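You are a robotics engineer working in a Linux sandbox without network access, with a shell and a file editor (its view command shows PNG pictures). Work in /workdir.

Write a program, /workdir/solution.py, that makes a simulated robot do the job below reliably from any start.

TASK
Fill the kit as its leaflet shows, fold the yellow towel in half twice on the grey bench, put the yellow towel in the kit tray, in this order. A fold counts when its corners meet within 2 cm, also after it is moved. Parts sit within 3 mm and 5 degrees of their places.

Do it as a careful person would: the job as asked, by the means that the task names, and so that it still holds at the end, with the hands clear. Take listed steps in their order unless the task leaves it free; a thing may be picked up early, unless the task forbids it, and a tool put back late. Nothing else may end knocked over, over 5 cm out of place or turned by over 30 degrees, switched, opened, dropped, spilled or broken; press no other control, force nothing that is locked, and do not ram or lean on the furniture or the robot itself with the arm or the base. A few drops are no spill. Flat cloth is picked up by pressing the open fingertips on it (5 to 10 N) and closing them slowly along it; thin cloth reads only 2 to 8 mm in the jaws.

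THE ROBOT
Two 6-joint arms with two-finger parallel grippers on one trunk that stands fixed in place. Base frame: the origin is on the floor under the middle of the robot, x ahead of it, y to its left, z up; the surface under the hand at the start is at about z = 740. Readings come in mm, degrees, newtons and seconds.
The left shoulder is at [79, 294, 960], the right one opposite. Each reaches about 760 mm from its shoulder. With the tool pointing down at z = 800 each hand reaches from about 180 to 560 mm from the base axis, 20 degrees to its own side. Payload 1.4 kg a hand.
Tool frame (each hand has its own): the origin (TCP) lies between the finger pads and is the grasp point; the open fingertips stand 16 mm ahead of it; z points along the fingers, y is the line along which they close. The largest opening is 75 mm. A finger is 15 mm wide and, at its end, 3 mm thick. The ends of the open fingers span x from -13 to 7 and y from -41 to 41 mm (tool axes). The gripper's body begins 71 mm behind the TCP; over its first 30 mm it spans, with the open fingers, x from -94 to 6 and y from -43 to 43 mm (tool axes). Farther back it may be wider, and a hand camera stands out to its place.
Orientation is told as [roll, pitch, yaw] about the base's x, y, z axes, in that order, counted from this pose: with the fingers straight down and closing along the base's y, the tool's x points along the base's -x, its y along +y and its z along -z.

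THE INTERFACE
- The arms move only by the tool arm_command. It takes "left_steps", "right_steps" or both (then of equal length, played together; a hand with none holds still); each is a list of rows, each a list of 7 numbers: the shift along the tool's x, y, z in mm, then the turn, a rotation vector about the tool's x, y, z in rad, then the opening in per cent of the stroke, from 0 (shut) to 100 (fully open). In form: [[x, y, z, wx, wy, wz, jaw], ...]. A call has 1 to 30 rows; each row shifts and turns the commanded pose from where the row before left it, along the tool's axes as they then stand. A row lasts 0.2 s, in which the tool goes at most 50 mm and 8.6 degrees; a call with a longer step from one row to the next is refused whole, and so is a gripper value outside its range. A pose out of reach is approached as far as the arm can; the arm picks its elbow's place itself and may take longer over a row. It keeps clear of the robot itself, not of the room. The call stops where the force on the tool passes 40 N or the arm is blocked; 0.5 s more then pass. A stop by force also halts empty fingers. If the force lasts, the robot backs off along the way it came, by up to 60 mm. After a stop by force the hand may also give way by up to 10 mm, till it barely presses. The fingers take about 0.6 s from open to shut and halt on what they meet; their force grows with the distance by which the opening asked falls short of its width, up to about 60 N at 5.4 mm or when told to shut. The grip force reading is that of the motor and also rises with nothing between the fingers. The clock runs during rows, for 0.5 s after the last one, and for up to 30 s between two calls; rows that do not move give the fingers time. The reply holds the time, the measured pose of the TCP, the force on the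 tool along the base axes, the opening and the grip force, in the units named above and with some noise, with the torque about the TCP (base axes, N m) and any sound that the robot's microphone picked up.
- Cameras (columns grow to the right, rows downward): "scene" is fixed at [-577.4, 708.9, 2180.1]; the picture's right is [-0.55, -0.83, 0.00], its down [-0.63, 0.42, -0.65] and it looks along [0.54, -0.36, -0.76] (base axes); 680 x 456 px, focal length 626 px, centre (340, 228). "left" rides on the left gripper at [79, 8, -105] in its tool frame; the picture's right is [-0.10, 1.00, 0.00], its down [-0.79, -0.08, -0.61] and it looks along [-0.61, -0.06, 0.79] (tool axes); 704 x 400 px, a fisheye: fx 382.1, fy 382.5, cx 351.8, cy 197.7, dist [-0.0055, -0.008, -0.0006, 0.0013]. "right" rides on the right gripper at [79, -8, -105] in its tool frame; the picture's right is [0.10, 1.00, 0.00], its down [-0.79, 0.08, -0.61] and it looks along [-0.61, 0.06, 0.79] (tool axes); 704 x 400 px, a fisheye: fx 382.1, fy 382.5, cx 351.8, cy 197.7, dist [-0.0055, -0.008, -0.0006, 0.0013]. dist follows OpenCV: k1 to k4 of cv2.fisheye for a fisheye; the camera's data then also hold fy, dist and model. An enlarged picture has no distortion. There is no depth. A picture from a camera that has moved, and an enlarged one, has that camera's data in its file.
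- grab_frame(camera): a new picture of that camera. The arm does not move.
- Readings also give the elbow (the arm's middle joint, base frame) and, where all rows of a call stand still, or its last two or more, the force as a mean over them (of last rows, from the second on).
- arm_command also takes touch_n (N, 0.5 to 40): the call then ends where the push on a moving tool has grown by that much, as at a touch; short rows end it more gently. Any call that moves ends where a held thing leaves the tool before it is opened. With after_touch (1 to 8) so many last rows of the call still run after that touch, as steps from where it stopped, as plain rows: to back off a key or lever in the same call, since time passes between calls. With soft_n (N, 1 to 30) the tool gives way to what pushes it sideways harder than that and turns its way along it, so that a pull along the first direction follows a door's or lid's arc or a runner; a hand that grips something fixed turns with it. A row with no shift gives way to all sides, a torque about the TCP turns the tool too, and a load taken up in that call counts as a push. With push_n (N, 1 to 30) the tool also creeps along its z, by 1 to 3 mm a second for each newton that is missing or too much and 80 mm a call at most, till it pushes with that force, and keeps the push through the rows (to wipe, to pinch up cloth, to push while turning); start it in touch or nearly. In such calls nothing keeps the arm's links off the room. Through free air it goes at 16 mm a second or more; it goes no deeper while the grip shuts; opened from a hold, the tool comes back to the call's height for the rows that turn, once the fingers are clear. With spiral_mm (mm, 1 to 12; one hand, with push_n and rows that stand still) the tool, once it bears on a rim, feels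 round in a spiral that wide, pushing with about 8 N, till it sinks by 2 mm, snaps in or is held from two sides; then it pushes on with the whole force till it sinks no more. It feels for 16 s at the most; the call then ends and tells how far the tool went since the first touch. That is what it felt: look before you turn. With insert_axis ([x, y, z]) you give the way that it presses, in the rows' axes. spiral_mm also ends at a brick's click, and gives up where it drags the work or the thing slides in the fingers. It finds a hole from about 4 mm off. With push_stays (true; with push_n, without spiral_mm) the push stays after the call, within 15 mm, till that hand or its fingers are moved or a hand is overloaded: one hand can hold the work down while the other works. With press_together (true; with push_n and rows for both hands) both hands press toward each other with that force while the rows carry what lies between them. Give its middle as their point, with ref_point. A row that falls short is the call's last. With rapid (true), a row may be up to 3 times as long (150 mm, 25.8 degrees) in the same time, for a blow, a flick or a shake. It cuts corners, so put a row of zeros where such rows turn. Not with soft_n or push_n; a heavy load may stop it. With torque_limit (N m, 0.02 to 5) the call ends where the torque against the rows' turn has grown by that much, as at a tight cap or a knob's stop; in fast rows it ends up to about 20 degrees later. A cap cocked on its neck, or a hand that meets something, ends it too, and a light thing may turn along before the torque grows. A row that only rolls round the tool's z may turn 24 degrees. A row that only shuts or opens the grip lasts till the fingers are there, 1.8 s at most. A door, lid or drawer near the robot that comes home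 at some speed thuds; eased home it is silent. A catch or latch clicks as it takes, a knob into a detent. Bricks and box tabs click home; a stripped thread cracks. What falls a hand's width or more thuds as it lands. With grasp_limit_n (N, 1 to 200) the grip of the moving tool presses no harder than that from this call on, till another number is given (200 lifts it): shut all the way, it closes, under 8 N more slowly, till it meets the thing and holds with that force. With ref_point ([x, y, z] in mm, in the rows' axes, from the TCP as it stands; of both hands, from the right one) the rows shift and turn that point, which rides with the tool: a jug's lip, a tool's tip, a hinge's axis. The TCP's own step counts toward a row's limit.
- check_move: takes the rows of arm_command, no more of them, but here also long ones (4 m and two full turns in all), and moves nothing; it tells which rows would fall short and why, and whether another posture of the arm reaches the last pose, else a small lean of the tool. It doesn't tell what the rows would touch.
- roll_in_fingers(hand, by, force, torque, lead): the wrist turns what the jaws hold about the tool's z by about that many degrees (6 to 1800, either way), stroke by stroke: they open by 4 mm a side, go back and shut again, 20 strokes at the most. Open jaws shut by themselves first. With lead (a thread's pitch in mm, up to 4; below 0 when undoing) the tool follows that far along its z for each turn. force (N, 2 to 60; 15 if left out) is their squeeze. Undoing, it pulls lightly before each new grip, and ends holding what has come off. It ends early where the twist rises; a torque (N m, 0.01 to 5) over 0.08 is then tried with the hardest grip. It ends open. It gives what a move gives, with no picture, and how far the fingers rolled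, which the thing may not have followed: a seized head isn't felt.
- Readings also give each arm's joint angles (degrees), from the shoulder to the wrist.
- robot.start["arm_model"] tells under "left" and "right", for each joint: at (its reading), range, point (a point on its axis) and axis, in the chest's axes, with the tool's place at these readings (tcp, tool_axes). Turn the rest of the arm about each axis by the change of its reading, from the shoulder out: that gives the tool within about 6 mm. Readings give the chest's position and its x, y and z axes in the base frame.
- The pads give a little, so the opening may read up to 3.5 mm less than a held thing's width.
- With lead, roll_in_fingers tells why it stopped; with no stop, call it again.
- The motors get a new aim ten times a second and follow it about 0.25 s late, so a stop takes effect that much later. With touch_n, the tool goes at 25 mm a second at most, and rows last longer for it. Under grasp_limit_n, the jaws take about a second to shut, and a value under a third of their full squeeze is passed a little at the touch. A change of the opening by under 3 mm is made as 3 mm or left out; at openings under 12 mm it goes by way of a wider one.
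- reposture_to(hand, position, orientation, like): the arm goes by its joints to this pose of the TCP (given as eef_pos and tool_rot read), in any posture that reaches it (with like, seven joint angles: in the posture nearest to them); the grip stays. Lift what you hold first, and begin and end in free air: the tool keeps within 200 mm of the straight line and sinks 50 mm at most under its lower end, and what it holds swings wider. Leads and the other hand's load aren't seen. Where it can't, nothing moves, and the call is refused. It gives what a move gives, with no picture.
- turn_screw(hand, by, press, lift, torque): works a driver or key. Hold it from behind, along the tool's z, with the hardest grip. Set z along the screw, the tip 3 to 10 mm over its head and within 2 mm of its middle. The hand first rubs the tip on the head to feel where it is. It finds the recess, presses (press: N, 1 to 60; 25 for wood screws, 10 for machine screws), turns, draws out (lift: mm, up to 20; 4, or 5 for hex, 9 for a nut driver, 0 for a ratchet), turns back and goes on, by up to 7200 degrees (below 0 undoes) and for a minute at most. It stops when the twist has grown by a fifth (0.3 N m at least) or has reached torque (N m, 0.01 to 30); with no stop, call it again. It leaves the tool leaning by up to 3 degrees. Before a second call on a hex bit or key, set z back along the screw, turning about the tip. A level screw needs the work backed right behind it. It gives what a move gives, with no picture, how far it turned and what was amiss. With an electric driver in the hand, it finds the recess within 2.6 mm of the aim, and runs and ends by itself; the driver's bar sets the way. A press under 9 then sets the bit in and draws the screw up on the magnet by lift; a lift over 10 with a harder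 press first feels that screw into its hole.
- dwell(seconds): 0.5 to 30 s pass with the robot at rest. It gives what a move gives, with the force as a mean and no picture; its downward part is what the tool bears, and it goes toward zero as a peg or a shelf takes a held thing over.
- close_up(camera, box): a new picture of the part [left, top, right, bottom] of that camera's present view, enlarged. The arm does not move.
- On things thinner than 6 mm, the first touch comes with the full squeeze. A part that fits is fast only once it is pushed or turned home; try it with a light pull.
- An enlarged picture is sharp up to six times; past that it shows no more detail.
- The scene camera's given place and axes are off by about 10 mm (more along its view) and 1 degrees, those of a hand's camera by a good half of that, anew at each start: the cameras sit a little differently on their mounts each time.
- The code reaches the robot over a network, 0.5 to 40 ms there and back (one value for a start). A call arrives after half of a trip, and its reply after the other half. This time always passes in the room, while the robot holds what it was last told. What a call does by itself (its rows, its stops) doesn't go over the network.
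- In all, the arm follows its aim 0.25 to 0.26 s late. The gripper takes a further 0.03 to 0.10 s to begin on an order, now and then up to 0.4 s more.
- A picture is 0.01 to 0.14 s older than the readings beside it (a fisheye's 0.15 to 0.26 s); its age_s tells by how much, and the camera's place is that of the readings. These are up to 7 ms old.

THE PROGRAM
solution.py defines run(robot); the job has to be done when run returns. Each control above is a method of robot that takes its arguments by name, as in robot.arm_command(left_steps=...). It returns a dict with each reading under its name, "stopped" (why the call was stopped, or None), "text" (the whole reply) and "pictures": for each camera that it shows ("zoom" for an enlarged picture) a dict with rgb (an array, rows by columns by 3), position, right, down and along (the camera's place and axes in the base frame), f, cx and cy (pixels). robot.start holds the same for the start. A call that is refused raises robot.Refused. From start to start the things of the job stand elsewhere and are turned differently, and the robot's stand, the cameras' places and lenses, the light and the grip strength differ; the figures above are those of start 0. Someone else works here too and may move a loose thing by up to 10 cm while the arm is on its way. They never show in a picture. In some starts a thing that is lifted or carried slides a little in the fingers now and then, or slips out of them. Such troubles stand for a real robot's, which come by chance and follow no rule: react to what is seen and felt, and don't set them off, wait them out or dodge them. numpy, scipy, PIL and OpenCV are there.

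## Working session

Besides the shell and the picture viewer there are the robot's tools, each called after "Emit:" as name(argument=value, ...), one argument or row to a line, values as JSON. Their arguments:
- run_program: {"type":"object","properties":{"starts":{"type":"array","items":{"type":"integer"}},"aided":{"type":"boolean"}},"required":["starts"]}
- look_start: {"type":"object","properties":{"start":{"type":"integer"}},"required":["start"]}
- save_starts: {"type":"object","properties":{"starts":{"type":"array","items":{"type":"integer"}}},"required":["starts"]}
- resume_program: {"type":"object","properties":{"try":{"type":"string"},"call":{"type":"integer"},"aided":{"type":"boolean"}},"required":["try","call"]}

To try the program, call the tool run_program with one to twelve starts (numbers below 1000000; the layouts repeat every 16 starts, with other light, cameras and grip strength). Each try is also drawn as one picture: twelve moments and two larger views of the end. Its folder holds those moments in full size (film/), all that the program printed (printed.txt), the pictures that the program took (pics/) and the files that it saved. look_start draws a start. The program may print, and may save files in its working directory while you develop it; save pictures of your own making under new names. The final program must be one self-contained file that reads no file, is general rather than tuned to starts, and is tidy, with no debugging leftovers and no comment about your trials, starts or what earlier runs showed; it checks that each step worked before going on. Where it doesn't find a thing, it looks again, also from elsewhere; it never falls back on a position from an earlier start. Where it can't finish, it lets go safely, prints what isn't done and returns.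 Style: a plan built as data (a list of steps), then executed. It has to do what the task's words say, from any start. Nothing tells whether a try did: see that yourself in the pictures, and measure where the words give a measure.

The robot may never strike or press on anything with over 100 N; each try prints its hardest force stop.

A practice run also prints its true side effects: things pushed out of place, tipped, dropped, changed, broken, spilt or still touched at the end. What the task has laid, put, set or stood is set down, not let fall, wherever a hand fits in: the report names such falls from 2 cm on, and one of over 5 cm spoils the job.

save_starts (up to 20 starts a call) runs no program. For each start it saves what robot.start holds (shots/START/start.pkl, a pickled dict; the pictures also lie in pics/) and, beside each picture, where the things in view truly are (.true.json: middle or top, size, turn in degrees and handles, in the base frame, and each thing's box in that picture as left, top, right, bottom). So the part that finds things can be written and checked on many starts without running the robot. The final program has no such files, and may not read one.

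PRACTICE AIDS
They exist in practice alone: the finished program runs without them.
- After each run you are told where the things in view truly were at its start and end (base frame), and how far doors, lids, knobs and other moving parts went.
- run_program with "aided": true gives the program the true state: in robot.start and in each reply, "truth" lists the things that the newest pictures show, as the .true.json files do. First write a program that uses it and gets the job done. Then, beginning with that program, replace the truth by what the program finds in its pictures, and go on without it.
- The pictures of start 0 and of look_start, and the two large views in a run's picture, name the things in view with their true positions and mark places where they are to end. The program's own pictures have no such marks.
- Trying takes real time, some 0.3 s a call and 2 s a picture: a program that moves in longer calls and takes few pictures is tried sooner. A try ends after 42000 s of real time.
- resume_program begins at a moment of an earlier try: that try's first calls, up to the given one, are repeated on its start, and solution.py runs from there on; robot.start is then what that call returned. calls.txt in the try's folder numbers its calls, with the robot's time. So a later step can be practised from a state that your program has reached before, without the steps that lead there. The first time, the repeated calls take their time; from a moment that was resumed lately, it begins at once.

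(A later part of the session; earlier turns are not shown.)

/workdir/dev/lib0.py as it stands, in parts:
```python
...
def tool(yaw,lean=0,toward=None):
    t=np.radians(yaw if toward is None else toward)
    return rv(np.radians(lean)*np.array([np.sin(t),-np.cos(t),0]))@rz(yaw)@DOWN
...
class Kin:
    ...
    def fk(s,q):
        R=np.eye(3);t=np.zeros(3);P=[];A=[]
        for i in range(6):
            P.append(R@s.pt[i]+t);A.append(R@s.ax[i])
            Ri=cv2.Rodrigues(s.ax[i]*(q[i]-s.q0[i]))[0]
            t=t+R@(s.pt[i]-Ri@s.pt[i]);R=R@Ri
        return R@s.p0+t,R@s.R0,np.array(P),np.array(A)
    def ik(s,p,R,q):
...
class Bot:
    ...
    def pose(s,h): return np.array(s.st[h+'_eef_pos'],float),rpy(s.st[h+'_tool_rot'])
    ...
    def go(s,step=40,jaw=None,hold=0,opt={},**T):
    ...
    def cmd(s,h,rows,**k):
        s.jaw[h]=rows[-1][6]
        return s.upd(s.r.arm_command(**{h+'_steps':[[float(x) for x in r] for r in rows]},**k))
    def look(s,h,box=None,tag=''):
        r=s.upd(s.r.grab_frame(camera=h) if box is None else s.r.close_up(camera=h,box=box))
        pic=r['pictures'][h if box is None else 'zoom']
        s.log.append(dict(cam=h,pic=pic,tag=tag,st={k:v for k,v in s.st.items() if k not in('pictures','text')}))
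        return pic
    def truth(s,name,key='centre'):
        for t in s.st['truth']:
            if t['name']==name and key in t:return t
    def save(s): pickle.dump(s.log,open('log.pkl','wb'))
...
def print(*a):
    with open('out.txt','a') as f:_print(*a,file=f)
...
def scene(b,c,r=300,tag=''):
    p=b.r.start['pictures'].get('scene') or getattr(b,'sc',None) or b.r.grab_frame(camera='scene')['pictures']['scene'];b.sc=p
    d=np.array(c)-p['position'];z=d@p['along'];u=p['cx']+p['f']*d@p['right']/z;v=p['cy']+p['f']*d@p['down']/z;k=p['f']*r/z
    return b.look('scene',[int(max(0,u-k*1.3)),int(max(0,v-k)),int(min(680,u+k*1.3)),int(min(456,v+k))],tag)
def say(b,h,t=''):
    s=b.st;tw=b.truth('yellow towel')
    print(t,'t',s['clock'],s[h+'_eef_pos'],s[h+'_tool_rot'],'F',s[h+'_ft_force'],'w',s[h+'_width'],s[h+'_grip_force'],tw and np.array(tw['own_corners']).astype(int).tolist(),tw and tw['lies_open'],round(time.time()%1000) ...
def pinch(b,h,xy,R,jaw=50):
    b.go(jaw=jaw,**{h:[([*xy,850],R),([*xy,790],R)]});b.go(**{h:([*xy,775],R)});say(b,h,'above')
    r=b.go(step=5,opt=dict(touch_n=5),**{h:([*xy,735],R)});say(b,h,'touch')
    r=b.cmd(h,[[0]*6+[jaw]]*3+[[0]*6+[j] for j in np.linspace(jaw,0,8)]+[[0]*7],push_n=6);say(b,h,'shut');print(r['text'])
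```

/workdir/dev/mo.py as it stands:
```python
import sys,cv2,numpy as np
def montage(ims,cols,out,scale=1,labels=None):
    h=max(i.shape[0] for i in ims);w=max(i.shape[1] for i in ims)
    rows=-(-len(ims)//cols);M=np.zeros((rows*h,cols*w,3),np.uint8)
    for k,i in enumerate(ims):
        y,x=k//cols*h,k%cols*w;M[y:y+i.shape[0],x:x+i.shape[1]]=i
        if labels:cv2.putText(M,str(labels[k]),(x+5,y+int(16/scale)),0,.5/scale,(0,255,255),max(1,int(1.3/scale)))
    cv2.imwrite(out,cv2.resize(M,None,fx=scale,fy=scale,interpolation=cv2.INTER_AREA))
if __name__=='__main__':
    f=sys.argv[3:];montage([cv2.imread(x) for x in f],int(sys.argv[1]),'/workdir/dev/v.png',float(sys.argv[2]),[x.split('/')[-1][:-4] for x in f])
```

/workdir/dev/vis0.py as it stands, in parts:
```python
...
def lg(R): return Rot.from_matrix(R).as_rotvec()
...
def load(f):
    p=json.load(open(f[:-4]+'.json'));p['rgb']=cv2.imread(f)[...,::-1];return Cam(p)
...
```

```bash
cd /workdir/dev; sed -i 's/cx=-86./cx=-85./' vis0.py; python3 t2.py | tail -1; cat > t3.py <<'E'
from vis0 import *
from lib0 import Kin,J,rpy
np.set_printoptions(precision=2,suppress=True,linewidth=200)
D=pickle.load(open('cal.pkl','rb'))
for s in(0,5,9,14):
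    S=pickle.load(open(f'../shots/{s}/start.pkl','rb'))
    for h in('left','right'):
        K=Kin(S['arm_model'][h],np.array(S['chest position']));A=[];B=[];Qs=[]
        for d in D:
            if d['s']!=s or d['h']!=h:continue
            q=np.radians(np.array(d['st'][h+'_joint angles'])[J]);p,R,P,Ax=K.fk(q);n,c=d['n'],d['c']
            e=np.r_[c.pos+d['o']-n.pos,lg(c.R@n.R.T)]
            Jq=np.vstack([np.cross(Ax,n.pos-P).T,Ax.T]);Jm=np.kron(np.eye(2),R)
            ms=[(P[1]+P[2])/2,(P[2]+P[3])/2,(P[3]+P[5])/2,(P[5]*2+p)/3];m=[1.3,1,.8,.7]
            tq=np.array([sum(m[k]*9.81e-3*np.cross(ms[k]-P[j],[0,0,-1])@Ax[j] for k in range(min(3,max(0,j-1)),4)) for j in range(6)])
            Jb=np.vstack([np.c_[np.eye(3),np.cross(np.eye(3)[:2],n.pos-P[0]).T],np.c_[np.zeros((3,3)),np.eye(3)[:,:2]]])
            l=p-n.pos;W=np.eye(6);W[:3,3:]=np.cross(np.eye(3),l).T;W[3:]*=57.3*3
            A.append(W@np.c_[Jq/57.3,Jm/np.r_[1,1,1,[57.3]*3],(Jq*tq)[:,1:5]/57.3,Jb/np.r_[1,1,1,57.3,57.3]]);B.append(W@e);Qs.append(np.r_[p-d['st'][h+'_eef_pos']])
        A=np.vstack(A);B=np.hstack(B);u=np.r_[1,1,1,3,3,3]
        print(s,h,'fk',np.abs(Qs).max(0),'raw mean',B.reshape(-1,6).mean(0)/u,'sd',B.reshape(-1,6).std(0)/u)
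        for n in(12,16,21):
            x=np.linalg.solve(A[:,:n].T@A[:,:n]+np.eye(n)*.05,A[:,:n].T@B);r=(B-A[:,:n]@x).reshape(-1,6)
            print('   ',n,'rms',np.sqrt((r**2).mean(0))/u,'dq',x[:6],'m',x[6:12].round(1),x[12:].round(1))
E
python3 t3.py
```

```text
{'sx': np.float64(-136.05), 'sp': np.float64(52.02), 'sh': np.float64(14.64), 'cx': np.float64(-85.0), 'cp': np.float64(64.02), 'cr': np.float64(17.52), 'fz': np.float64(-258.85), 'dv': np.float64(-57.95), 'rim': np.float64(-249.67), 'fl': np.float64(-270.05)} 0.3305837153440241
0 left fk [0.87 0.46 0.52] raw mean [-3.17 -0.14  2.35  0.91 -1.03  1.99] sd [2.07 3.31 1.1  0.52 0.56 0.16]
    12 rms [1.   0.87 1.22 0.2  0.22 0.23] dq [ 0.66 -0.15  0.52 -0.83  1.64  3.09] m [ 0.6 -1.6 -5.  -0.2  0.4  0.7] []
    16 rms [0.85 0.86 0.61 0.21 0.16 0.21] dq [ 0.67 -1.48  0.58 -0.6   1.69  3.09] m [ 0.8 -1.6 -2.5 -0.1  0.5  0.7] [ 0.1 -0.   0.8  1.2]
    21 rms [0.6  0.6  0.28 0.08 0.08 0.13] dq [ 0.1  -0.15 -0.18 -0.51  1.03  2.58] m [ 0.9 -1.4 -3.9 -0.   0.5  0.6] [ 0.1  0.   0.6  1.  -2.7 -1.3 -1.2  0.2 -0.9]
0 right fk [0.47 0.35 0.46] raw mean [-2.26 -5.16  3.98  0.14 -0.49  0.82] sd [3.1  3.39 2.16 0.41 0.46 0.23]
    12 rms [0.89 1.22 1.66 0.19 0.25 0.18] dq [-0.36 -0.03  0.51 -0.44 -0.51 -0.45] m [ 5.3  0.2 -6.8  0.5 -0.2 -0.9] []
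    16 rms [0.66 1.07 1.42 0.15 0.19 0.17] dq [-0.33 -0.92  0.03 -0.33 -0.41 -0.53] m [ 5.3  0.1 -5.4  0.4 -0.2 -0.8] [ 0.1  0.1  0.9 -0.6]
    21 rms [0.47 0.62 0.43 0.11 0.12 0.11] dq [-0.35 -0.04  1.05 -0.75 -1.26 -0.44] m [ 5.7 -0.2 -4.8  0.3 -0.1 -0.7] [ 0.1 -0.   0.7  1.   1.9 -0.9  1.8 -0.4 -1.2]
5 left fk [0.53 0.75 0.62] raw mean [ 0.19 -7.34  4.32 -0.54 -0.73  2.42] sd [6.89 7.82 4.67 0.62 0.44 0.24]
    12 rms [1.14 1.27 1.91 0.21 0.32 0.24] dq [ 0.72 -0.75  1.73 -2.1   0.76  1.63] m [-13.5  -0.8  -4.8  -0.1   0.   -1.4] []
    16 rms [0.86 1.03 1.01 0.32 0.2  0.21] dq [ 0.69 -2.68  1.73 -1.94  0.74  1.57] m [-13.5  -0.9  -2.2   0.    0.2  -1.5] [0.2 0.  0.6 1.7]
    21 rms [0.54 0.58 0.31 0.1  0.08 0.14] dq [-0.01 -0.39  0.41 -1.75 -0.07  1.02] m [-12.9  -0.7  -1.9   0.    0.2  -1.6] [ 0.1  0.   0.5  1.  -5.8  1.4  1.2  0.3 -0.9]
5 right fk [0.62 0.44 0.46] raw mean [  1.95 -10.13  -0.14  -3.06   0.75  -0.32] sd [2.61 4.99 2.57 0.42 0.91 0.37]
    12 rms [1.93 2.35 1.68 0.24 0.22 0.22] dq [-0.52  1.58 -2.52  3.43  2.07  0.34] m [ 5.6 -0.1  2.7  0.2 -0.2 -0.6] []
    16 rms [1.26 2.03 1.12 0.33 0.28 0.24] dq [-0.45  2.38 -3.33  3.5   2.12  0.23] m [ 5.7  0.   2.6  0.4 -0.3 -0.4] [-0.1  0.2  0.9 -1.1]
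    21 rms [0.61 0.62 0.45 0.1  0.12 0.18] dq [0.45 0.17 0.1  2.23 1.56 0.7 ] m [ 5.6  0.2 -1.4  0.2 -0.2  0.1] [ 0.   0.   0.8  0.6 11.3 -0.  -0.7 -0.3 -0.8]
9 left fk [0.85 0.48 0.58] raw mean [ -0.67 -20.75  -0.24  -1.9   -5.54  -3.98] sd [2.65 4.83 5.43 0.7  1.32 0.43]
    12 rms [2.06 1.92 2.46 0.53 0.67 0.38] dq [ 2.76 -1.5   2.19 -5.21  2.09 -1.47] m [-7.   0.2  3.1 -0.3 -0.3  0.7] []
    16 rms [1.96 1.82 0.97 0.64 0.5  0.33] dq [ 2.76 -4.03  2.87 -5.03  2.15 -1.67] m [-6.9  0.1  6.2 -0.  -0.1  0.4] [ 0.2 -0.1  0.7  1.2]
    21 rms [0.75 0.59 0.46 0.15 0.09 0.14] dq [ 0.18 -0.58  0.96 -4.66  1.38 -3.65] m [-4.9  1.2  5.7  0.2 -0.3  0.8] [  0.1  -0.1   0.6   0.8 -16.4  -7.2   2.4   0.   -0.9]
9 right fk [0.63 0.48 0.59] raw mean [ 4.72 -2.7  -1.78 -2.86  1.13  2.72] sd [2.44 3.93 2.21 0.71 0.39 0.28]
    12 rms [1.93 2.42 1.89 0.33 0.27 0.19] dq [-0.09  1.98 -3.35  4.24  1.75 -2.93] m [-3.1 -0.7  6.8 -0.3 -0.2 -0. ] []
    16 rms [1.34 2.16 0.95 0.4  0.37 0.21] dq [-0.07  3.14 -3.46  4.48  1.73 -2.93] m [-2.9 -0.7  7.2 -0.1 -0.3 -0. ] [-0.1 -0.   1.  -0.5]
    21 rms [0.53 0.74 0.57 0.17 0.15 0.15] dq [ 0.68 -0.27 -0.05  2.8   1.6  -2.34] m [-3.1 -0.9  2.  -0.2 -0.2  0.1] [ 0.   0.   0.8  0.9 11.5  2.6  0.3 -0.2  0. ]
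14 left fk [0.49 0.49 0.54] raw mean [ 2.19 -1.91 -9.01  0.38  0.06 -2.12] sd [1.52 2.61 1.47 0.74 0.66 0.26]
    12 rms [0.93 1.03 0.81 0.16 0.19 0.17] dq [-0.05  0.54 -0.13  0.11  0.13 -2.05] m [-2.2  1.   7.2  1.  -0.1  0.2] []
    16 rms [0.87 1.   0.76 0.16 0.19 0.17] dq [-0.06  0.17 -0.72  0.15  0.11 -2.03] m [-2.   1.1  8.1  1.  -0.1  0.2] [0.  0.1 0.5 0.3]
    21 rms [0.8  0.87 0.44 0.11 0.14 0.12] dq [-0.22 -0.24  0.26 -0.26 -0.42 -2.26] m [-1.8  1.3  8.3  1.1 -0.1 -0. ] [ 0.1  0.1  0.3  1.1  1.8 -2.5  1.2  0.2 -0.6]
14 right fk [0.49 0.51 0.31] raw mean [  4.47  -6.84 -11.37  -1.39   3.84   2.31] sd [5.02 7.22 4.36 1.73 0.46 0.41]
    12 rms [3.73 3.89 3.45 0.46 0.48 0.3 ] dq [-1.93  2.98 -4.78  6.57 -1.13 -3.51] m [ 1.3 -2.3 16.7 -0.1  0.1 -0.8] []
    16 rms [2.51 3.68 1.79 0.67 0.57 0.31] dq [-1.92  5.38 -5.24  7.09 -1.09 -3.65] m [ 1.6 -1.8 16.8  0.4 -0.3 -0.7] [-0.2 -0.   1.3 -1.4]
    21 rms [0.67 0.68 0.29 0.12 0.08 0.13] dq [-0.19 -0.24  0.56  4.12 -1.42 -2.93] m [ 0.9 -1.6  9.   0.  -0.1  0.3] [ 0.   0.1  0.7  0.7 21.1 -1.  -1.3 -0.3 -0.5]
```

```bash
cd /workdir/dev; cat > t4.py <<'E'
from lib0 import *
from builtins import print
S=pickle.load(open('../shots/0/start.pkl','rb'));K=Kin(S['arm_model']['left'],np.array(S['chest position']))
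p,R,P,A=K.fk(np.radians([0,0,90,90,90,0]));print(p,R,P,A)
for z in(756,800,850,900,950,1000,1050,1100,1200):
    o=[]
    for r in(200,300,400,500,550,600,650,700,750):
        ok=[l for l in range(-60,100,10) if K.ik(np.array([60+r,300,z]),tool(0,l),K.q0)[1]<.5]
        o.append(f'{r}:{min(ok)}..{max(ok)}' if ok else f'{r}:-')
    print(z,*o)
E
python3 t4.py
cat > e3.py <<'E'
def run(robot):
    b=Bot(robot);h='left'
    C=lambda i:np.array(b.truth('yellow towel')['own_corners'][i])
    b.go(right=([400,-105,800],tool(0)),hold=2,left=([300,560,900],tool(40)))
    for j in(100,50,0):
        b.cmd('right',[[0]*6+[j]]*2);b.look('right');print(b.st['right_width'])
    b.go(right=([300,-300,900],tool(0)),jaw=100)
    def show():
        b.go(left=([260,100,930],tool(-40)),hold=1);scene(b,[430,400,740],260);say(b,h,'show')
    show()
    def drag(p,yaw,way,jaw=50):
        R=tool(yaw);pinch(b,h,p,R,jaw)
        b.go(left=[([p[0]+w[0],p[1]+w[1],758+w[2]],R) for w in way],step=25);say(b,h,'moved')
        b.cmd(h,[[0]*6+[50]]);b.go(left=(b.pose(h)[0]+[0,0,90],R));show()
    drag(C(2)[:2]+[-15,0],0,[(-30,0,60),(-120,0,60),(-170,0,15)])
    b.save()
E
cat lib0.py e3.py | sed "s/;print(r\['text'\])//" > ../solution.py; sed -i "s/;print(r\['text'\])//" lib0.py
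```

```text
[ 280.9  300.  1043.7] [[-1.  0. -0.]
 [ 0.  1.  0.]
 [ 0.  0. -1.]] [[  59.9  300.   919.1]
 [  79.9  300.   960. ]
 [  80.   300.  1224. ]
 [ 324.9  300.  1284. ]
 [ 364.4  300.  1210. ]
 [ 324.9  300.  1174.7]] [[ 0.  0. -1.]
 [ 0.  1.  0.]
 [ 0.  1.  0.]
 [ 0.  1.  0.]
 [ 1. -0. -0.]
 [ 0. -0.  1.]]
756 200:-60..30 300:-40..50 400:-20..60 500:10..70 550:20..80 600:30..90 650:40..90 700:60..90 750:80..90
800 200:-50..30 300:-30..60 400:-10..70 500:10..80 550:20..80 600:30..90 650:40..90 700:60..90 750:80..90
850 200:-50..40 300:-30..60 400:-10..70 500:10..80 550:20..90 600:30..90 650:50..90 700:60..90 750:80..90
900 200:-40..60 300:-20..70 400:0..80 500:10..90 550:30..90 600:40..90 650:50..90 700:60..90 750:80..90
950 200:-20..70 300:-10..80 400:0..90 500:20..90 550:30..90 600:40..90 650:50..90 700:60..90 750:80..90
1000 200:-10..70 300:0..90 400:10..90 500:30..90 550:40..90 600:50..90 650:60..90 700:70..90 750:80..90
1050 200:10..80 300:10..90 400:20..90 500:30..90 550:40..90 600:50..90 650:60..90 700:70..90 750:90..90
1100 200:20..90 300:20..90 400:30..90 500:40..90 550:50..90 600:60..90 650:70..90 700:80..90 750:-
1200 200:50..90 300:40..90 400:50..90 500:60..90 550:70..90 600:80..90 650:80..90 700:- 750:-
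```

Emit:
resume_program(
  try="runs/005_start12",
  call=22,
  aided=true,
)

```text
start 12: the program ran to its end; ended at 58 s after 20 calls; force stops 0; side effects: none; picture: runs/006_start12/film.png
truly, at the start (base frame, mm): red plum stamp middle [544.0, -384.0, 760.0], turned -145.0 degrees; blue wave stamp middle [236.0, -366.0, 760.0], turned -152.0 degrees; green pine stamp middle [437.0, -390.0, 760.0], turned 10.0 degrees; purple iris stamp middle [486.0, -334.0, 760.0], turned -20.0 degrees; red ink jar middle [313.0, -261.0, 760.0], turned 162.0 degrees; blue ink jar middle [334.0, -370.0, 760.0], turned -70.0 degrees; green ink jar middle [480.0, -277.0, 760.0], turned 2.0 degrees; yellow towel middle [368.0, 324.0, 759.0], its own corners [[394.0, 341.0, 741.0], [380.0, 239.0, 746.0], [397.0, 271.0, 793.0], [275.0, 432.0, 741.0]], 26% lying open; grey bench top [535.0, 80.0, 740.0], turned 90.0 degrees; kit tray top [449.0, -105.0, 745.0], turned 90.0 degrees; kit tray middle [395.0, -105.0, 753.0], turned -90.0 degrees
truly, at the end (base frame, mm): red plum stamp middle [544.0, -384.0, 760.0], turned -145.0 degrees; blue wave stamp middle [236.0, -366.0, 760.0], turned -152.0 degrees; green pine stamp middle [437.0, -390.0, 760.0], turned 10.0 degrees; purple iris stamp middle [486.0, -334.0, 760.0], turned -20.0 degrees; red ink jar middle [313.0, -261.0, 760.0], turned 162.0 degrees; blue ink jar middle [334.0, -370.0, 760.0], turned -70.0 degrees; green ink jar middle [480.0, -277.0, 760.0], turned 2.0 degrees; yellow towel middle [366.0, 405.0, 747.0], its own corners [[473.0, 421.0, 741.0], [422.0, 240.0, 741.0], [162.0, 362.0, 741.0], [343.0, 606.0, 751.0]], 76% lying open; grey bench top [535.0, 80.0, 740.0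], turned 90.0 degrees; kit tray top [449.0, -105.0, 745.0], turned 90.0 degrees; kit tray middle [395.0, -105.0, 753.0], turned -90.0 degrees; kit leaflet middle [728.0, -167.0, 873.0], turned -96.0 degrees
```

```bash
cd /workdir; cat runs/006_start12/out.txt | grep -v stopped; python3 dev/mo.py 2 1 $(ls runs/006_start12/pics/*.png | grep -v /000_ | tail -5)
```

```text
75.0
38.1
0.0
show t 37.7 [262.1, 99.5, 927.8] [0.3, -0.1, -39.3] F [-0.8, 0.8, -0.7] w 75.0 0.1 [[479, 410, 741], [375, 237, 750], [384, 389, 778], [437, 621, 741]] 0.5 462
above t 41.5 [368.9, 386.9, 773.1] [-0.2, 0.1, -0.2] F [2.1, -0.1, 0.2] w 37.1 0.0 [[479, 410, 741], [375, 237, 750], [386, 390, 776], [437, 621, 741]] 0.5 466
touch t 43.4 [370.0, 388.0, 759.6] [-0.2, 0.2, 0.0] F [0.0, 0.3, 0.7] w 37.1 0.0 [[479, 410, 741], [376, 236, 752], [373, 373, 762], [437, 621, 741]] 0.5 470
shut t 46.7 [371.3, 392.2, 758.9] [0.8, 0.0, -0.1] F [-0.4, -0.4, 7.3] w 8.8 36.3 [[480, 410, 741], [375, 237, 753], [376, 394, 759], [436, 621, 741]] 0.49 478
moved t 49.2 [201.2, 388.6, 763.6] [-0.6, -0.4, 0.1] F [1.2, 0.3, 2.0] w 1.9 52.3 [[473, 421, 741], [422, 240, 741], [205, 386, 763], [343, 606, 751]] 0.72 483
show t 58.1 [259.2, 101.9, 930.5] [0.3, -0.4, -39.8] F [0.1, -0.8, 0.3] w 37.7 0.0 [[473, 421, 741], [422, 240, 741], [162, 362, 741], [343, 606, 751]] 0.76 495
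```

View /workdir/dev/v.png

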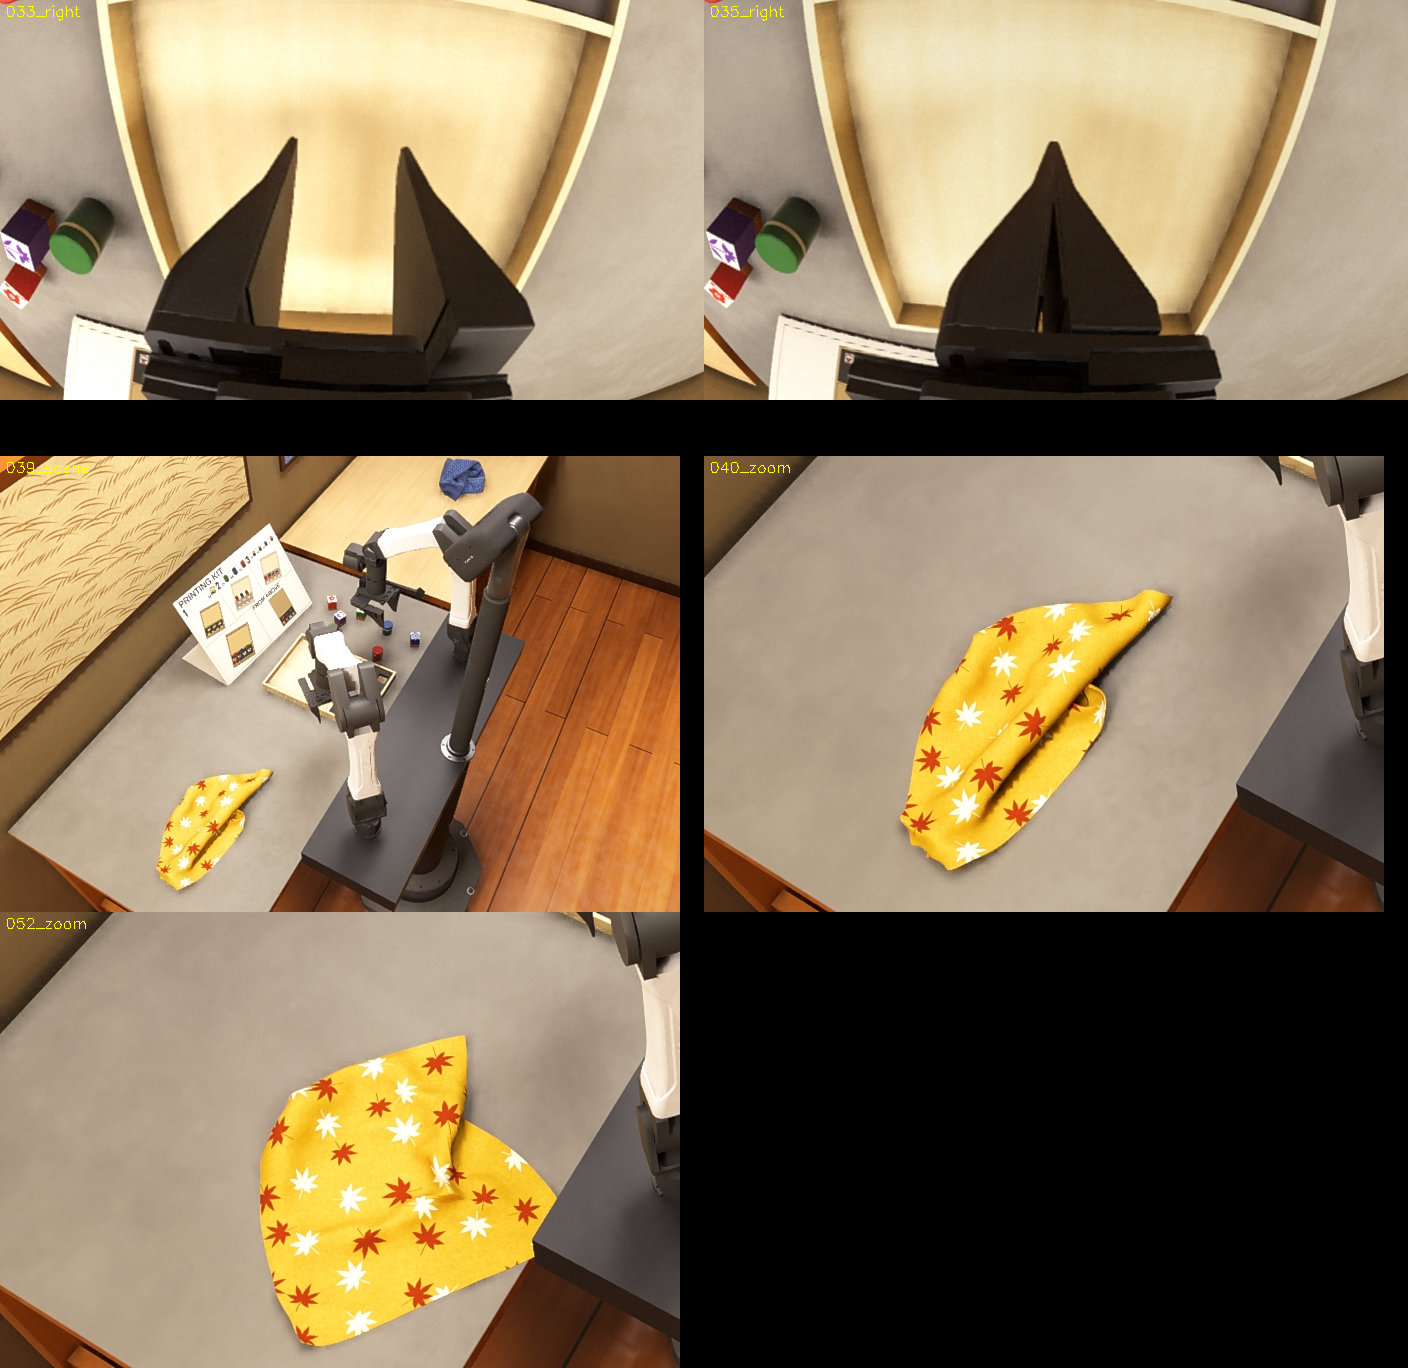

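```bash
cd /workdir/dev; cat > h1.py <<'E'
def mk(robot):
    global b,C
    b=Bot(robot);C=lambda i:np.array(b.truth('yellow towel')['own_corners'][i])
    for h in b.jaw:b.jaw[h]=100.
def show(c=[430,330,740]):
    b.go(left=([260,-20,930],tool(-50)),hold=1);scene(b,c,270);say(b,'left','show')
def drag(p,yaw,way,jaw=50,h='left'):
    R=tool(yaw);pinch(b,h,p,R,jaw)
    b.go(left=[([p[0]+w[0],p[1]+w[1],758+w[2]],R) for w in way],step=25);say(b,h,'moved')
    b.cmd(h,[[0]*6+[50]]);b.go(left=(b.pose(h)[0]+[0,0,90],R));show()
E
cat > e4.py <<'E'
def run(robot):
    r=robot.dwell(seconds=.5);robot.start.update({k:v for k,v in r.items() if k!='pictures'});mk(robot)
    b.go(right=([300,-400,900],tool(0)))
    drag(C(1)[:2]+[8,27],-15,[(0,-30,30),(20,-160,30),(20,-170,10)])
    drag(C(3)[:2]+[3,-27],0,[(0,30,30),(60,150,30),(60,170,10)])
    b.save()
E
cat lib0.py h1.py e4.py > ../solution.py; tail -2 ../runs/006_start12/calls.txt
```

```text
41 58.1 s arm_command
42 58.1 s close_up
```

Emit:
resume_program(
  try="runs/006_start12",
  call=42,
  aided=true,
)

```text
start 12: the program ran to its end; ended at 94 s after 21 calls; force stops 0; side effects: none; picture: runs/007_start12/film.png
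truly, at the start (base frame, mm): red plum stamp middle [544.0, -384.0, 760.0], turned -145.0 degrees; blue wave stamp middle [236.0, -366.0, 760.0], turned -152.0 degrees; green pine stamp middle [437.0, -390.0, 760.0], turned 10.0 degrees; purple iris stamp middle [486.0, -334.0, 760.0], turned -20.0 degrees; red ink jar middle [313.0, -261.0, 760.0], turned 162.0 degrees; blue ink jar middle [334.0, -370.0, 760.0], turned -70.0 degrees; green ink jar middle [480.0, -277.0, 760.0], turned 2.0 degrees; yellow towel middle [368.0, 324.0, 759.0], its own corners [[394.0, 341.0, 741.0], [380.0, 239.0, 746.0], [397.0, 271.0, 793.0], [275.0, 432.0, 741.0]], 26% lying open; grey bench top [535.0, 80.0, 740.0], turned 90.0 degrees; kit tray top [449.0, -105.0, 745.0], turned 90.0 degrees; kit tray middle [395.0, -105.0, 753.0], turned -90.0 degrees
truly, at the end (base frame, mm): red plum stamp middle [544.0, -384.0, 760.0], turned -145.0 degrees; blue wave stamp middle [236.0, -366.0, 760.0], turned -152.0 degrees; green pine stamp middle [437.0, -390.0, 760.0], turned 10.0 degrees; purple iris stamp middle [486.0, -334.0, 760.0], turned -20.0 degrees; red ink jar middle [313.0, -261.0, 760.0], turned 162.0 degrees; blue ink jar middle [334.0, -370.0, 760.0], turned -70.0 degrees; green ink jar middle [480.0, -277.0, 760.0], turned 2.0 degrees; yellow towel middle [377.0, 514.0, 746.0], its own corners [[474.0, 480.0, 741.0], [416.0, 346.0, 741.0], [165.0, 526.0, 742.0], [394.0, 728.0, 736.0]], 83% lying open; grey bench top [535.0, 80.0, 740.0], turned 90.0 degrees; kit tray top [449.0, -105.0, 745.0], turned 90.0 degrees; kit tray middle [395.0, -105.0, 753.0], turned -90.0 degrees
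```

```bash
cd /workdir; cat runs/007_start12/out.txt | grep -v 'stopped\|above\|touch'; python3 dev/mo.py 2 1 $(ls runs/007_start12/pics/*zoom.png | tail -2)
```

```text
shut t 68.2 [428.4, 264.8, 756.8] [-0.3, 0.0, -14.9] F [-0.7, 0.2, 4.6] w 0.0 39.9 [[473, 421, 741], [427, 252, 741], [162, 362, 741], [343, 606, 751]] 0.75 574
moved t 70.5 [448.1, 98.9, 757.7] [-0.2, 0.6, -15.0] F [-0.7, 0.0, 0.2] w 0.0 40.3 [[473, 421, 741], [424, 247, 741], [162, 362, 741], [343, 606, 751]] 0.76 576
show t 74.5 [257.7, -22.0, 927.1] [0.6, 0.5, -49.7] F [-0.3, 1.7, -0.9] w 38.1 0.0 [[473, 421, 741], [424, 247, 741], [162, 362, 741], [343, 606, 751]] 0.76 579
shut t 85.2 [346.4, 581.5, 759.0] [0.6, 0.1, 0.2] F [0.2, 0.2, 7.8] w 2.0 52.3 [[471, 422, 741], [424, 248, 742], [164, 381, 741], [341, 595, 750]] 0.76 591
moved t 87.1 [384.3, 682.8, 771.7] [-0.6, 0.2, -0.5] F [-0.6, -0.2, 0.8] w 2.0 51.8 [[474, 480, 741], [416, 346, 741], [165, 526, 742], [386, 708, 747]] 0.81 596
show t 93.6 [262.5, -18.1, 931.7] [0.5, -0.2, -49.9] F [-0.7, 1.4, -1.5] w 37.1 0.1 [[474, 480, 741], [416, 346, 741], [165, 526, 742], [394, 728, 736]] 0.83 601
```

View /workdir/dev/v.png

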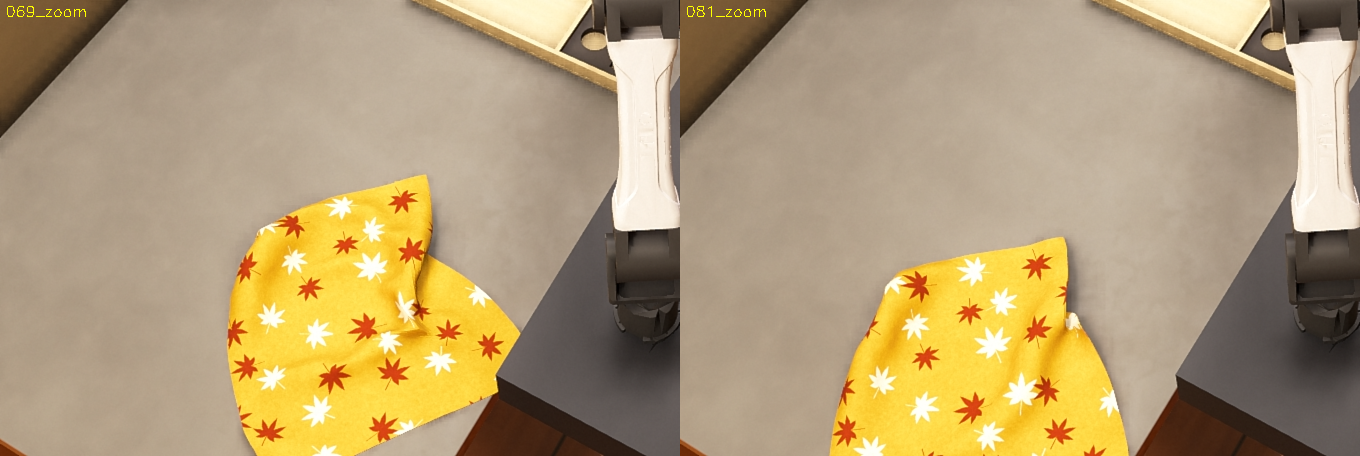

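```bash
cd /workdir/dev; sed -i 's/push_n=6/push_n=8/' lib0.py; cat > e4.py <<'E'
def run(robot):
    r=robot.dwell(seconds=.5);robot.start.update({k:v for k,v in r.items() if k!='pictures'});mk(robot)
    b.go(right=([300,-400,900],tool(0)));h='left'
    R=tool(10,20);pinch(b,h,[535,420],R,60)
    b.go(left=[([570,400,900],tool(10,35))],step=25);scene(b,[430,400,740],270);say(b,h,'up')
    b.go(left=[([600,380,860],tool(10,35)),([520,380,775],tool(10,25))],step=25);say(b,h,'down')
    b.cmd(h,[[0]*6+[50]]);b.go(left=(b.pose(h)[0]+[0,0,90],R));show([430,400,740])
    for i in(0,1):
        c=np.array(b.truth('yellow towel')['centre']);d=(C(i)-c)[:2];L=np.linalg.norm(d);d/=L;p=C(i)[:2]-25*d;q=c[:2]+d*215
        R=tool(np.degrees(np.arctan2(p[1]-300,p[0]-60)),35 if i==0 else 10);pinch(b,h,p,R,60)
        b.go(left=[([*p,785],R),([*q,785],R),([*q,765],R)],step=25);say(b,h,'moved')
        b.cmd(h,[[0]*6+[50]]);b.go(left=(b.pose(h)[0]+[0,0,90],R));show([430,400,740])
    b.save()
E
cat lib0.py h1.py e4.py > ../solution.py
```

```text
(no output)
```

Emit:
resume_program(
  try="runs/006_start12",
  call=42,
  aided=true,
)

```text
start 12: the program ran to its end; ended at 114 s after 32 calls; force stops 0; side effects: none; picture: runs/008_start12/film.png
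truly, at the start (base frame, mm): red plum stamp middle [544.0, -384.0, 760.0], turned -145.0 degrees; blue wave stamp middle [236.0, -366.0, 760.0], turned -152.0 degrees; green pine stamp middle [437.0, -390.0, 760.0], turned 10.0 degrees; purple iris stamp middle [486.0, -334.0, 760.0], turned -20.0 degrees; red ink jar middle [313.0, -261.0, 760.0], turned 162.0 degrees; blue ink jar middle [334.0, -370.0, 760.0], turned -70.0 degrees; green ink jar middle [480.0, -277.0, 760.0], turned 2.0 degrees; yellow towel middle [368.0, 324.0, 759.0], its own corners [[394.0, 341.0, 741.0], [380.0, 239.0, 746.0], [397.0, 271.0, 793.0], [275.0, 432.0, 741.0]], 26% lying open; grey bench top [535.0, 80.0, 740.0], turned 90.0 degrees; kit tray top [449.0, -105.0, 745.0], turned 90.0 degrees; kit tray middle [395.0, -105.0, 753.0], turned -90.0 degrees
truly, at the end (base frame, mm): red plum stamp middle [544.0, -384.0, 760.0], turned -145.0 degrees; blue wave stamp middle [236.0, -366.0, 760.0], turned -152.0 degrees; green pine stamp middle [437.0, -390.0, 760.0], turned 10.0 degrees; purple iris stamp middle [486.0, -334.0, 760.0], turned -20.0 degrees; red ink jar middle [313.0, -261.0, 760.0], turned 162.0 degrees; blue ink jar middle [334.0, -370.0, 760.0], turned -70.0 degrees; green ink jar middle [480.0, -277.0, 760.0], turned 2.0 degrees; yellow towel middle [485.0, 394.0, 744.0], its own corners [[650.0, 417.0, 741.0], [508.0, 205.0, 741.0], [265.0, 401.0, 742.0], [492.0, 604.0, 751.0]], 88% lying open; grey bench top [535.0, 80.0, 740.0], turned 90.0 degrees; kit tray top [449.0, -105.0, 745.0], turned 90.0 degrees; kit tray middle [395.0, -105.0, 753.0], turned -90.0 degrees
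```

```bash
cd /workdir; cat runs/008_start12/out.txt | grep -v 'stopped\|above\|touch'; python3 dev/mo.py 2 1 $(ls runs/008_start12/pics/*zoom.png | tail -4); tail -1 runs/008_start12/calls.txt
```

```text
shut t 69.2 [543.3, 422.7, 755.5] [0.5, -20.6, 10.4] F [-3.0, 0.1, 5.7] w 0.0 39.5 [[473, 421, 741], [422, 240, 741], [162, 362, 741], [343, 606, 751]] 0.76 642
up t 70.9 [567.5, 399.7, 877.3] [-1.0, -33.4, 10.4] F [-0.7, -0.3, -0.9] w 0.0 39.5 [[473, 421, 741], [422, 240, 741], [162, 362, 741], [343, 606, 751]] 0.76 644
down t 73.0 [520.3, 378.1, 776.8] [0.0, -25.5, 10.0] F [-1.9, -0.3, -0.3] w 0.0 39.4 [[473, 421, 741], [422, 240, 741], [162, 362, 741], [343, 606, 751]] 0.76 645
show t 78.1 [261.9, -17.1, 935.8] [0.4, -0.6, -50.3] F [-0.4, 0.9, -0.5] w 38.1 0.1 [[469, 431, 741], [426, 244, 741], [162, 362, 740], [343, 606, 751]] 0.76 651
shut t 89.3 [485.4, 437.8, 754.9] [0.1, -41.1, 17.9] F [-1.6, -0.4, 7.9] w 2.0 51.8 [[518, 459, 741], [432, 246, 741], [191, 381, 742], [393, 606, 751]] 0.75 670
moved t 91.8 [567.2, 456.5, 756.4] [0.2, -33.6, 17.7] F [-3.5, -0.8, 5.5] w 2.0 51.4 [[615, 476, 741], [501, 264, 741], [265, 412, 743], [474, 626, 751]] 0.76 677
show t 97.6 [263.9, -22.1, 929.3] [0.5, -0.3, -50.1] F [-0.4, 0.7, -0.3] w 37.1 0.0 [[624, 472, 741], [505, 260, 741], [267, 412, 743], [473, 632, 750]] 0.8 684
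shut t 106.6 [508.6, 279.5, 757.1] [-1.0, -10.9, -2.1] F [-1.2, -0.4, 7.9] w 2.2 49.6 [[628, 466, 741], [511, 279, 740], [267, 412, 742], [473, 632, 751]] 0.81 699
moved t 108.3 [508.6, 225.4, 758.0] [0.6, -9.5, -1.8] F [-0.3, -0.3, 3.9] w 2.0 49.4 [[650, 417, 741], [511, 227, 740], [265, 401, 742], [492, 604, 751]] 0.87 704
show t 113.5 [259.5, -19.1, 932.1] [0.1, -0.5, -50.3] F [0.2, 0.6, -1.7] w 37.1 0.0 [[650, 417, 741], [508, 205, 741], [265, 401, 742], [492, 604, 751]] 0.88 711
74 113.5 s close_up
```

View /workdir/dev/v.png

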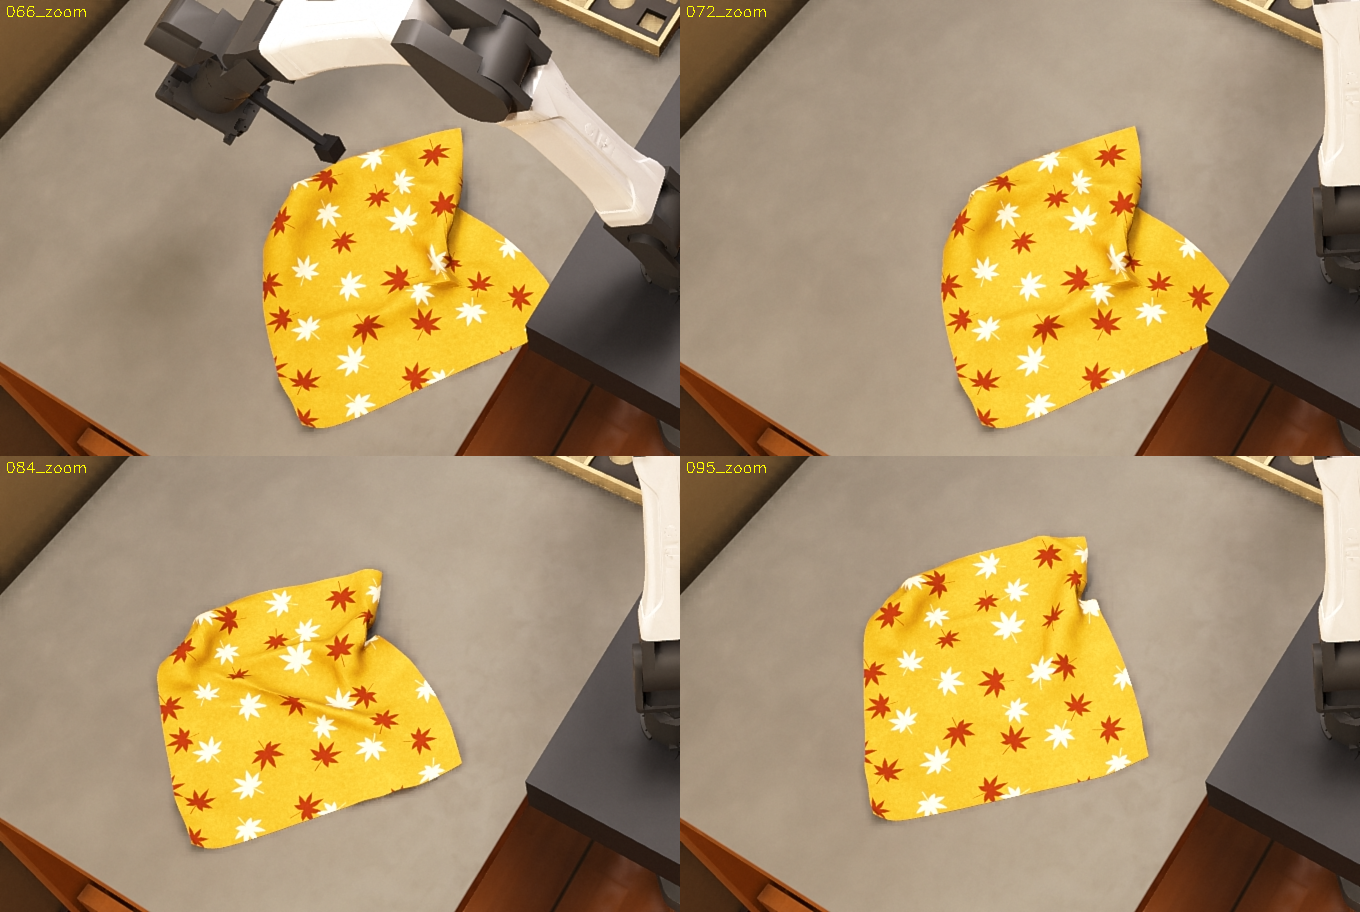

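```bash
cd /workdir/dev; cat > e4.py <<'E'
def run(robot):
    r=robot.dwell(seconds=.5);robot.start.update({k:v for k,v in r.items() if k!='pictures'});mk(robot);h='left'
    for p,yaw,l in(([490,600],35,20),([490,590],-30,0),([455,225],-10,10),([455,235],70,0),([620,380],10,35)):
        R=tool(yaw,max(l,20),np.degrees(np.arctan2(p[1]-300,p[0]-60)));d=R@[-.6,0,.8]
        b.go(jaw=100,hold=2,left=(np.array([*p,745])-d*(70/-d[2]),R));b.look(h,[252,80,452,280]);say(b,h)
E
cat lib0.py h1.py e4.py > ../solution.py
```

```text
(no output)
```

Emit:
resume_program(
  try="runs/008_start12",
  call=74,
  aided=true,
)

```text
start 12: the program ran to its end; ended at 130 s after 11 calls; force stops 0; side effects: none; picture: runs/009_start12/film.png
truly, at the start (base frame, mm): red plum stamp middle [544.0, -384.0, 760.0], turned -145.0 degrees; blue wave stamp middle [236.0, -366.0, 760.0], turned -152.0 degrees; green pine stamp middle [437.0, -390.0, 760.0], turned 10.0 degrees; purple iris stamp middle [486.0, -334.0, 760.0], turned -20.0 degrees; red ink jar middle [313.0, -261.0, 760.0], turned 162.0 degrees; blue ink jar middle [334.0, -370.0, 760.0], turned -70.0 degrees; green ink jar middle [480.0, -277.0, 760.0], turned 2.0 degrees; yellow towel middle [368.0, 324.0, 759.0], its own corners [[394.0, 341.0, 741.0], [380.0, 239.0, 746.0], [397.0, 271.0, 793.0], [275.0, 432.0, 741.0]], 26% lying open; grey bench top [535.0, 80.0, 740.0], turned 90.0 degrees; kit tray top [449.0, -105.0, 745.0], turned 90.0 degrees; kit tray middle [395.0, -105.0, 753.0], turned -90.0 degrees
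truly, at the end (base frame, mm): red plum stamp middle [544.0, -384.0, 760.0], turned -145.0 degrees; blue wave stamp middle [236.0, -366.0, 760.0], turned -152.0 degrees; green pine stamp middle [437.0, -390.0, 760.0], turned 10.0 degrees; purple iris stamp middle [486.0, -334.0, 760.0], turned -20.0 degrees; red ink jar middle [313.0, -261.0, 760.0], turned 162.0 degrees; blue ink jar middle [334.0, -370.0, 760.0], turned -70.0 degrees; green ink jar middle [480.0, -277.0, 760.0], turned 2.0 degrees; yellow towel middle [485.0, 394.0, 744.0], its own corners [[650.0, 417.0, 741.0], [508.0, 205.0, 741.0], [265.0, 401.0, 742.0], [492.0, 604.0, 751.0]], 88% lying open; grey bench top [535.0, 80.0, 740.0], turned 90.0 degrees; kit tray top [449.0, -105.0, 745.0], turned 90.0 degrees; kit tray middle [395.0, -105.0, 753.0], turned -90.0 degrees
```

```bash
cd /workdir; python3 dev/mo.py 3 .65 $(ls runs/009_start12/pics/*zoom.png | tail -5)
```

```text
(no output)
```

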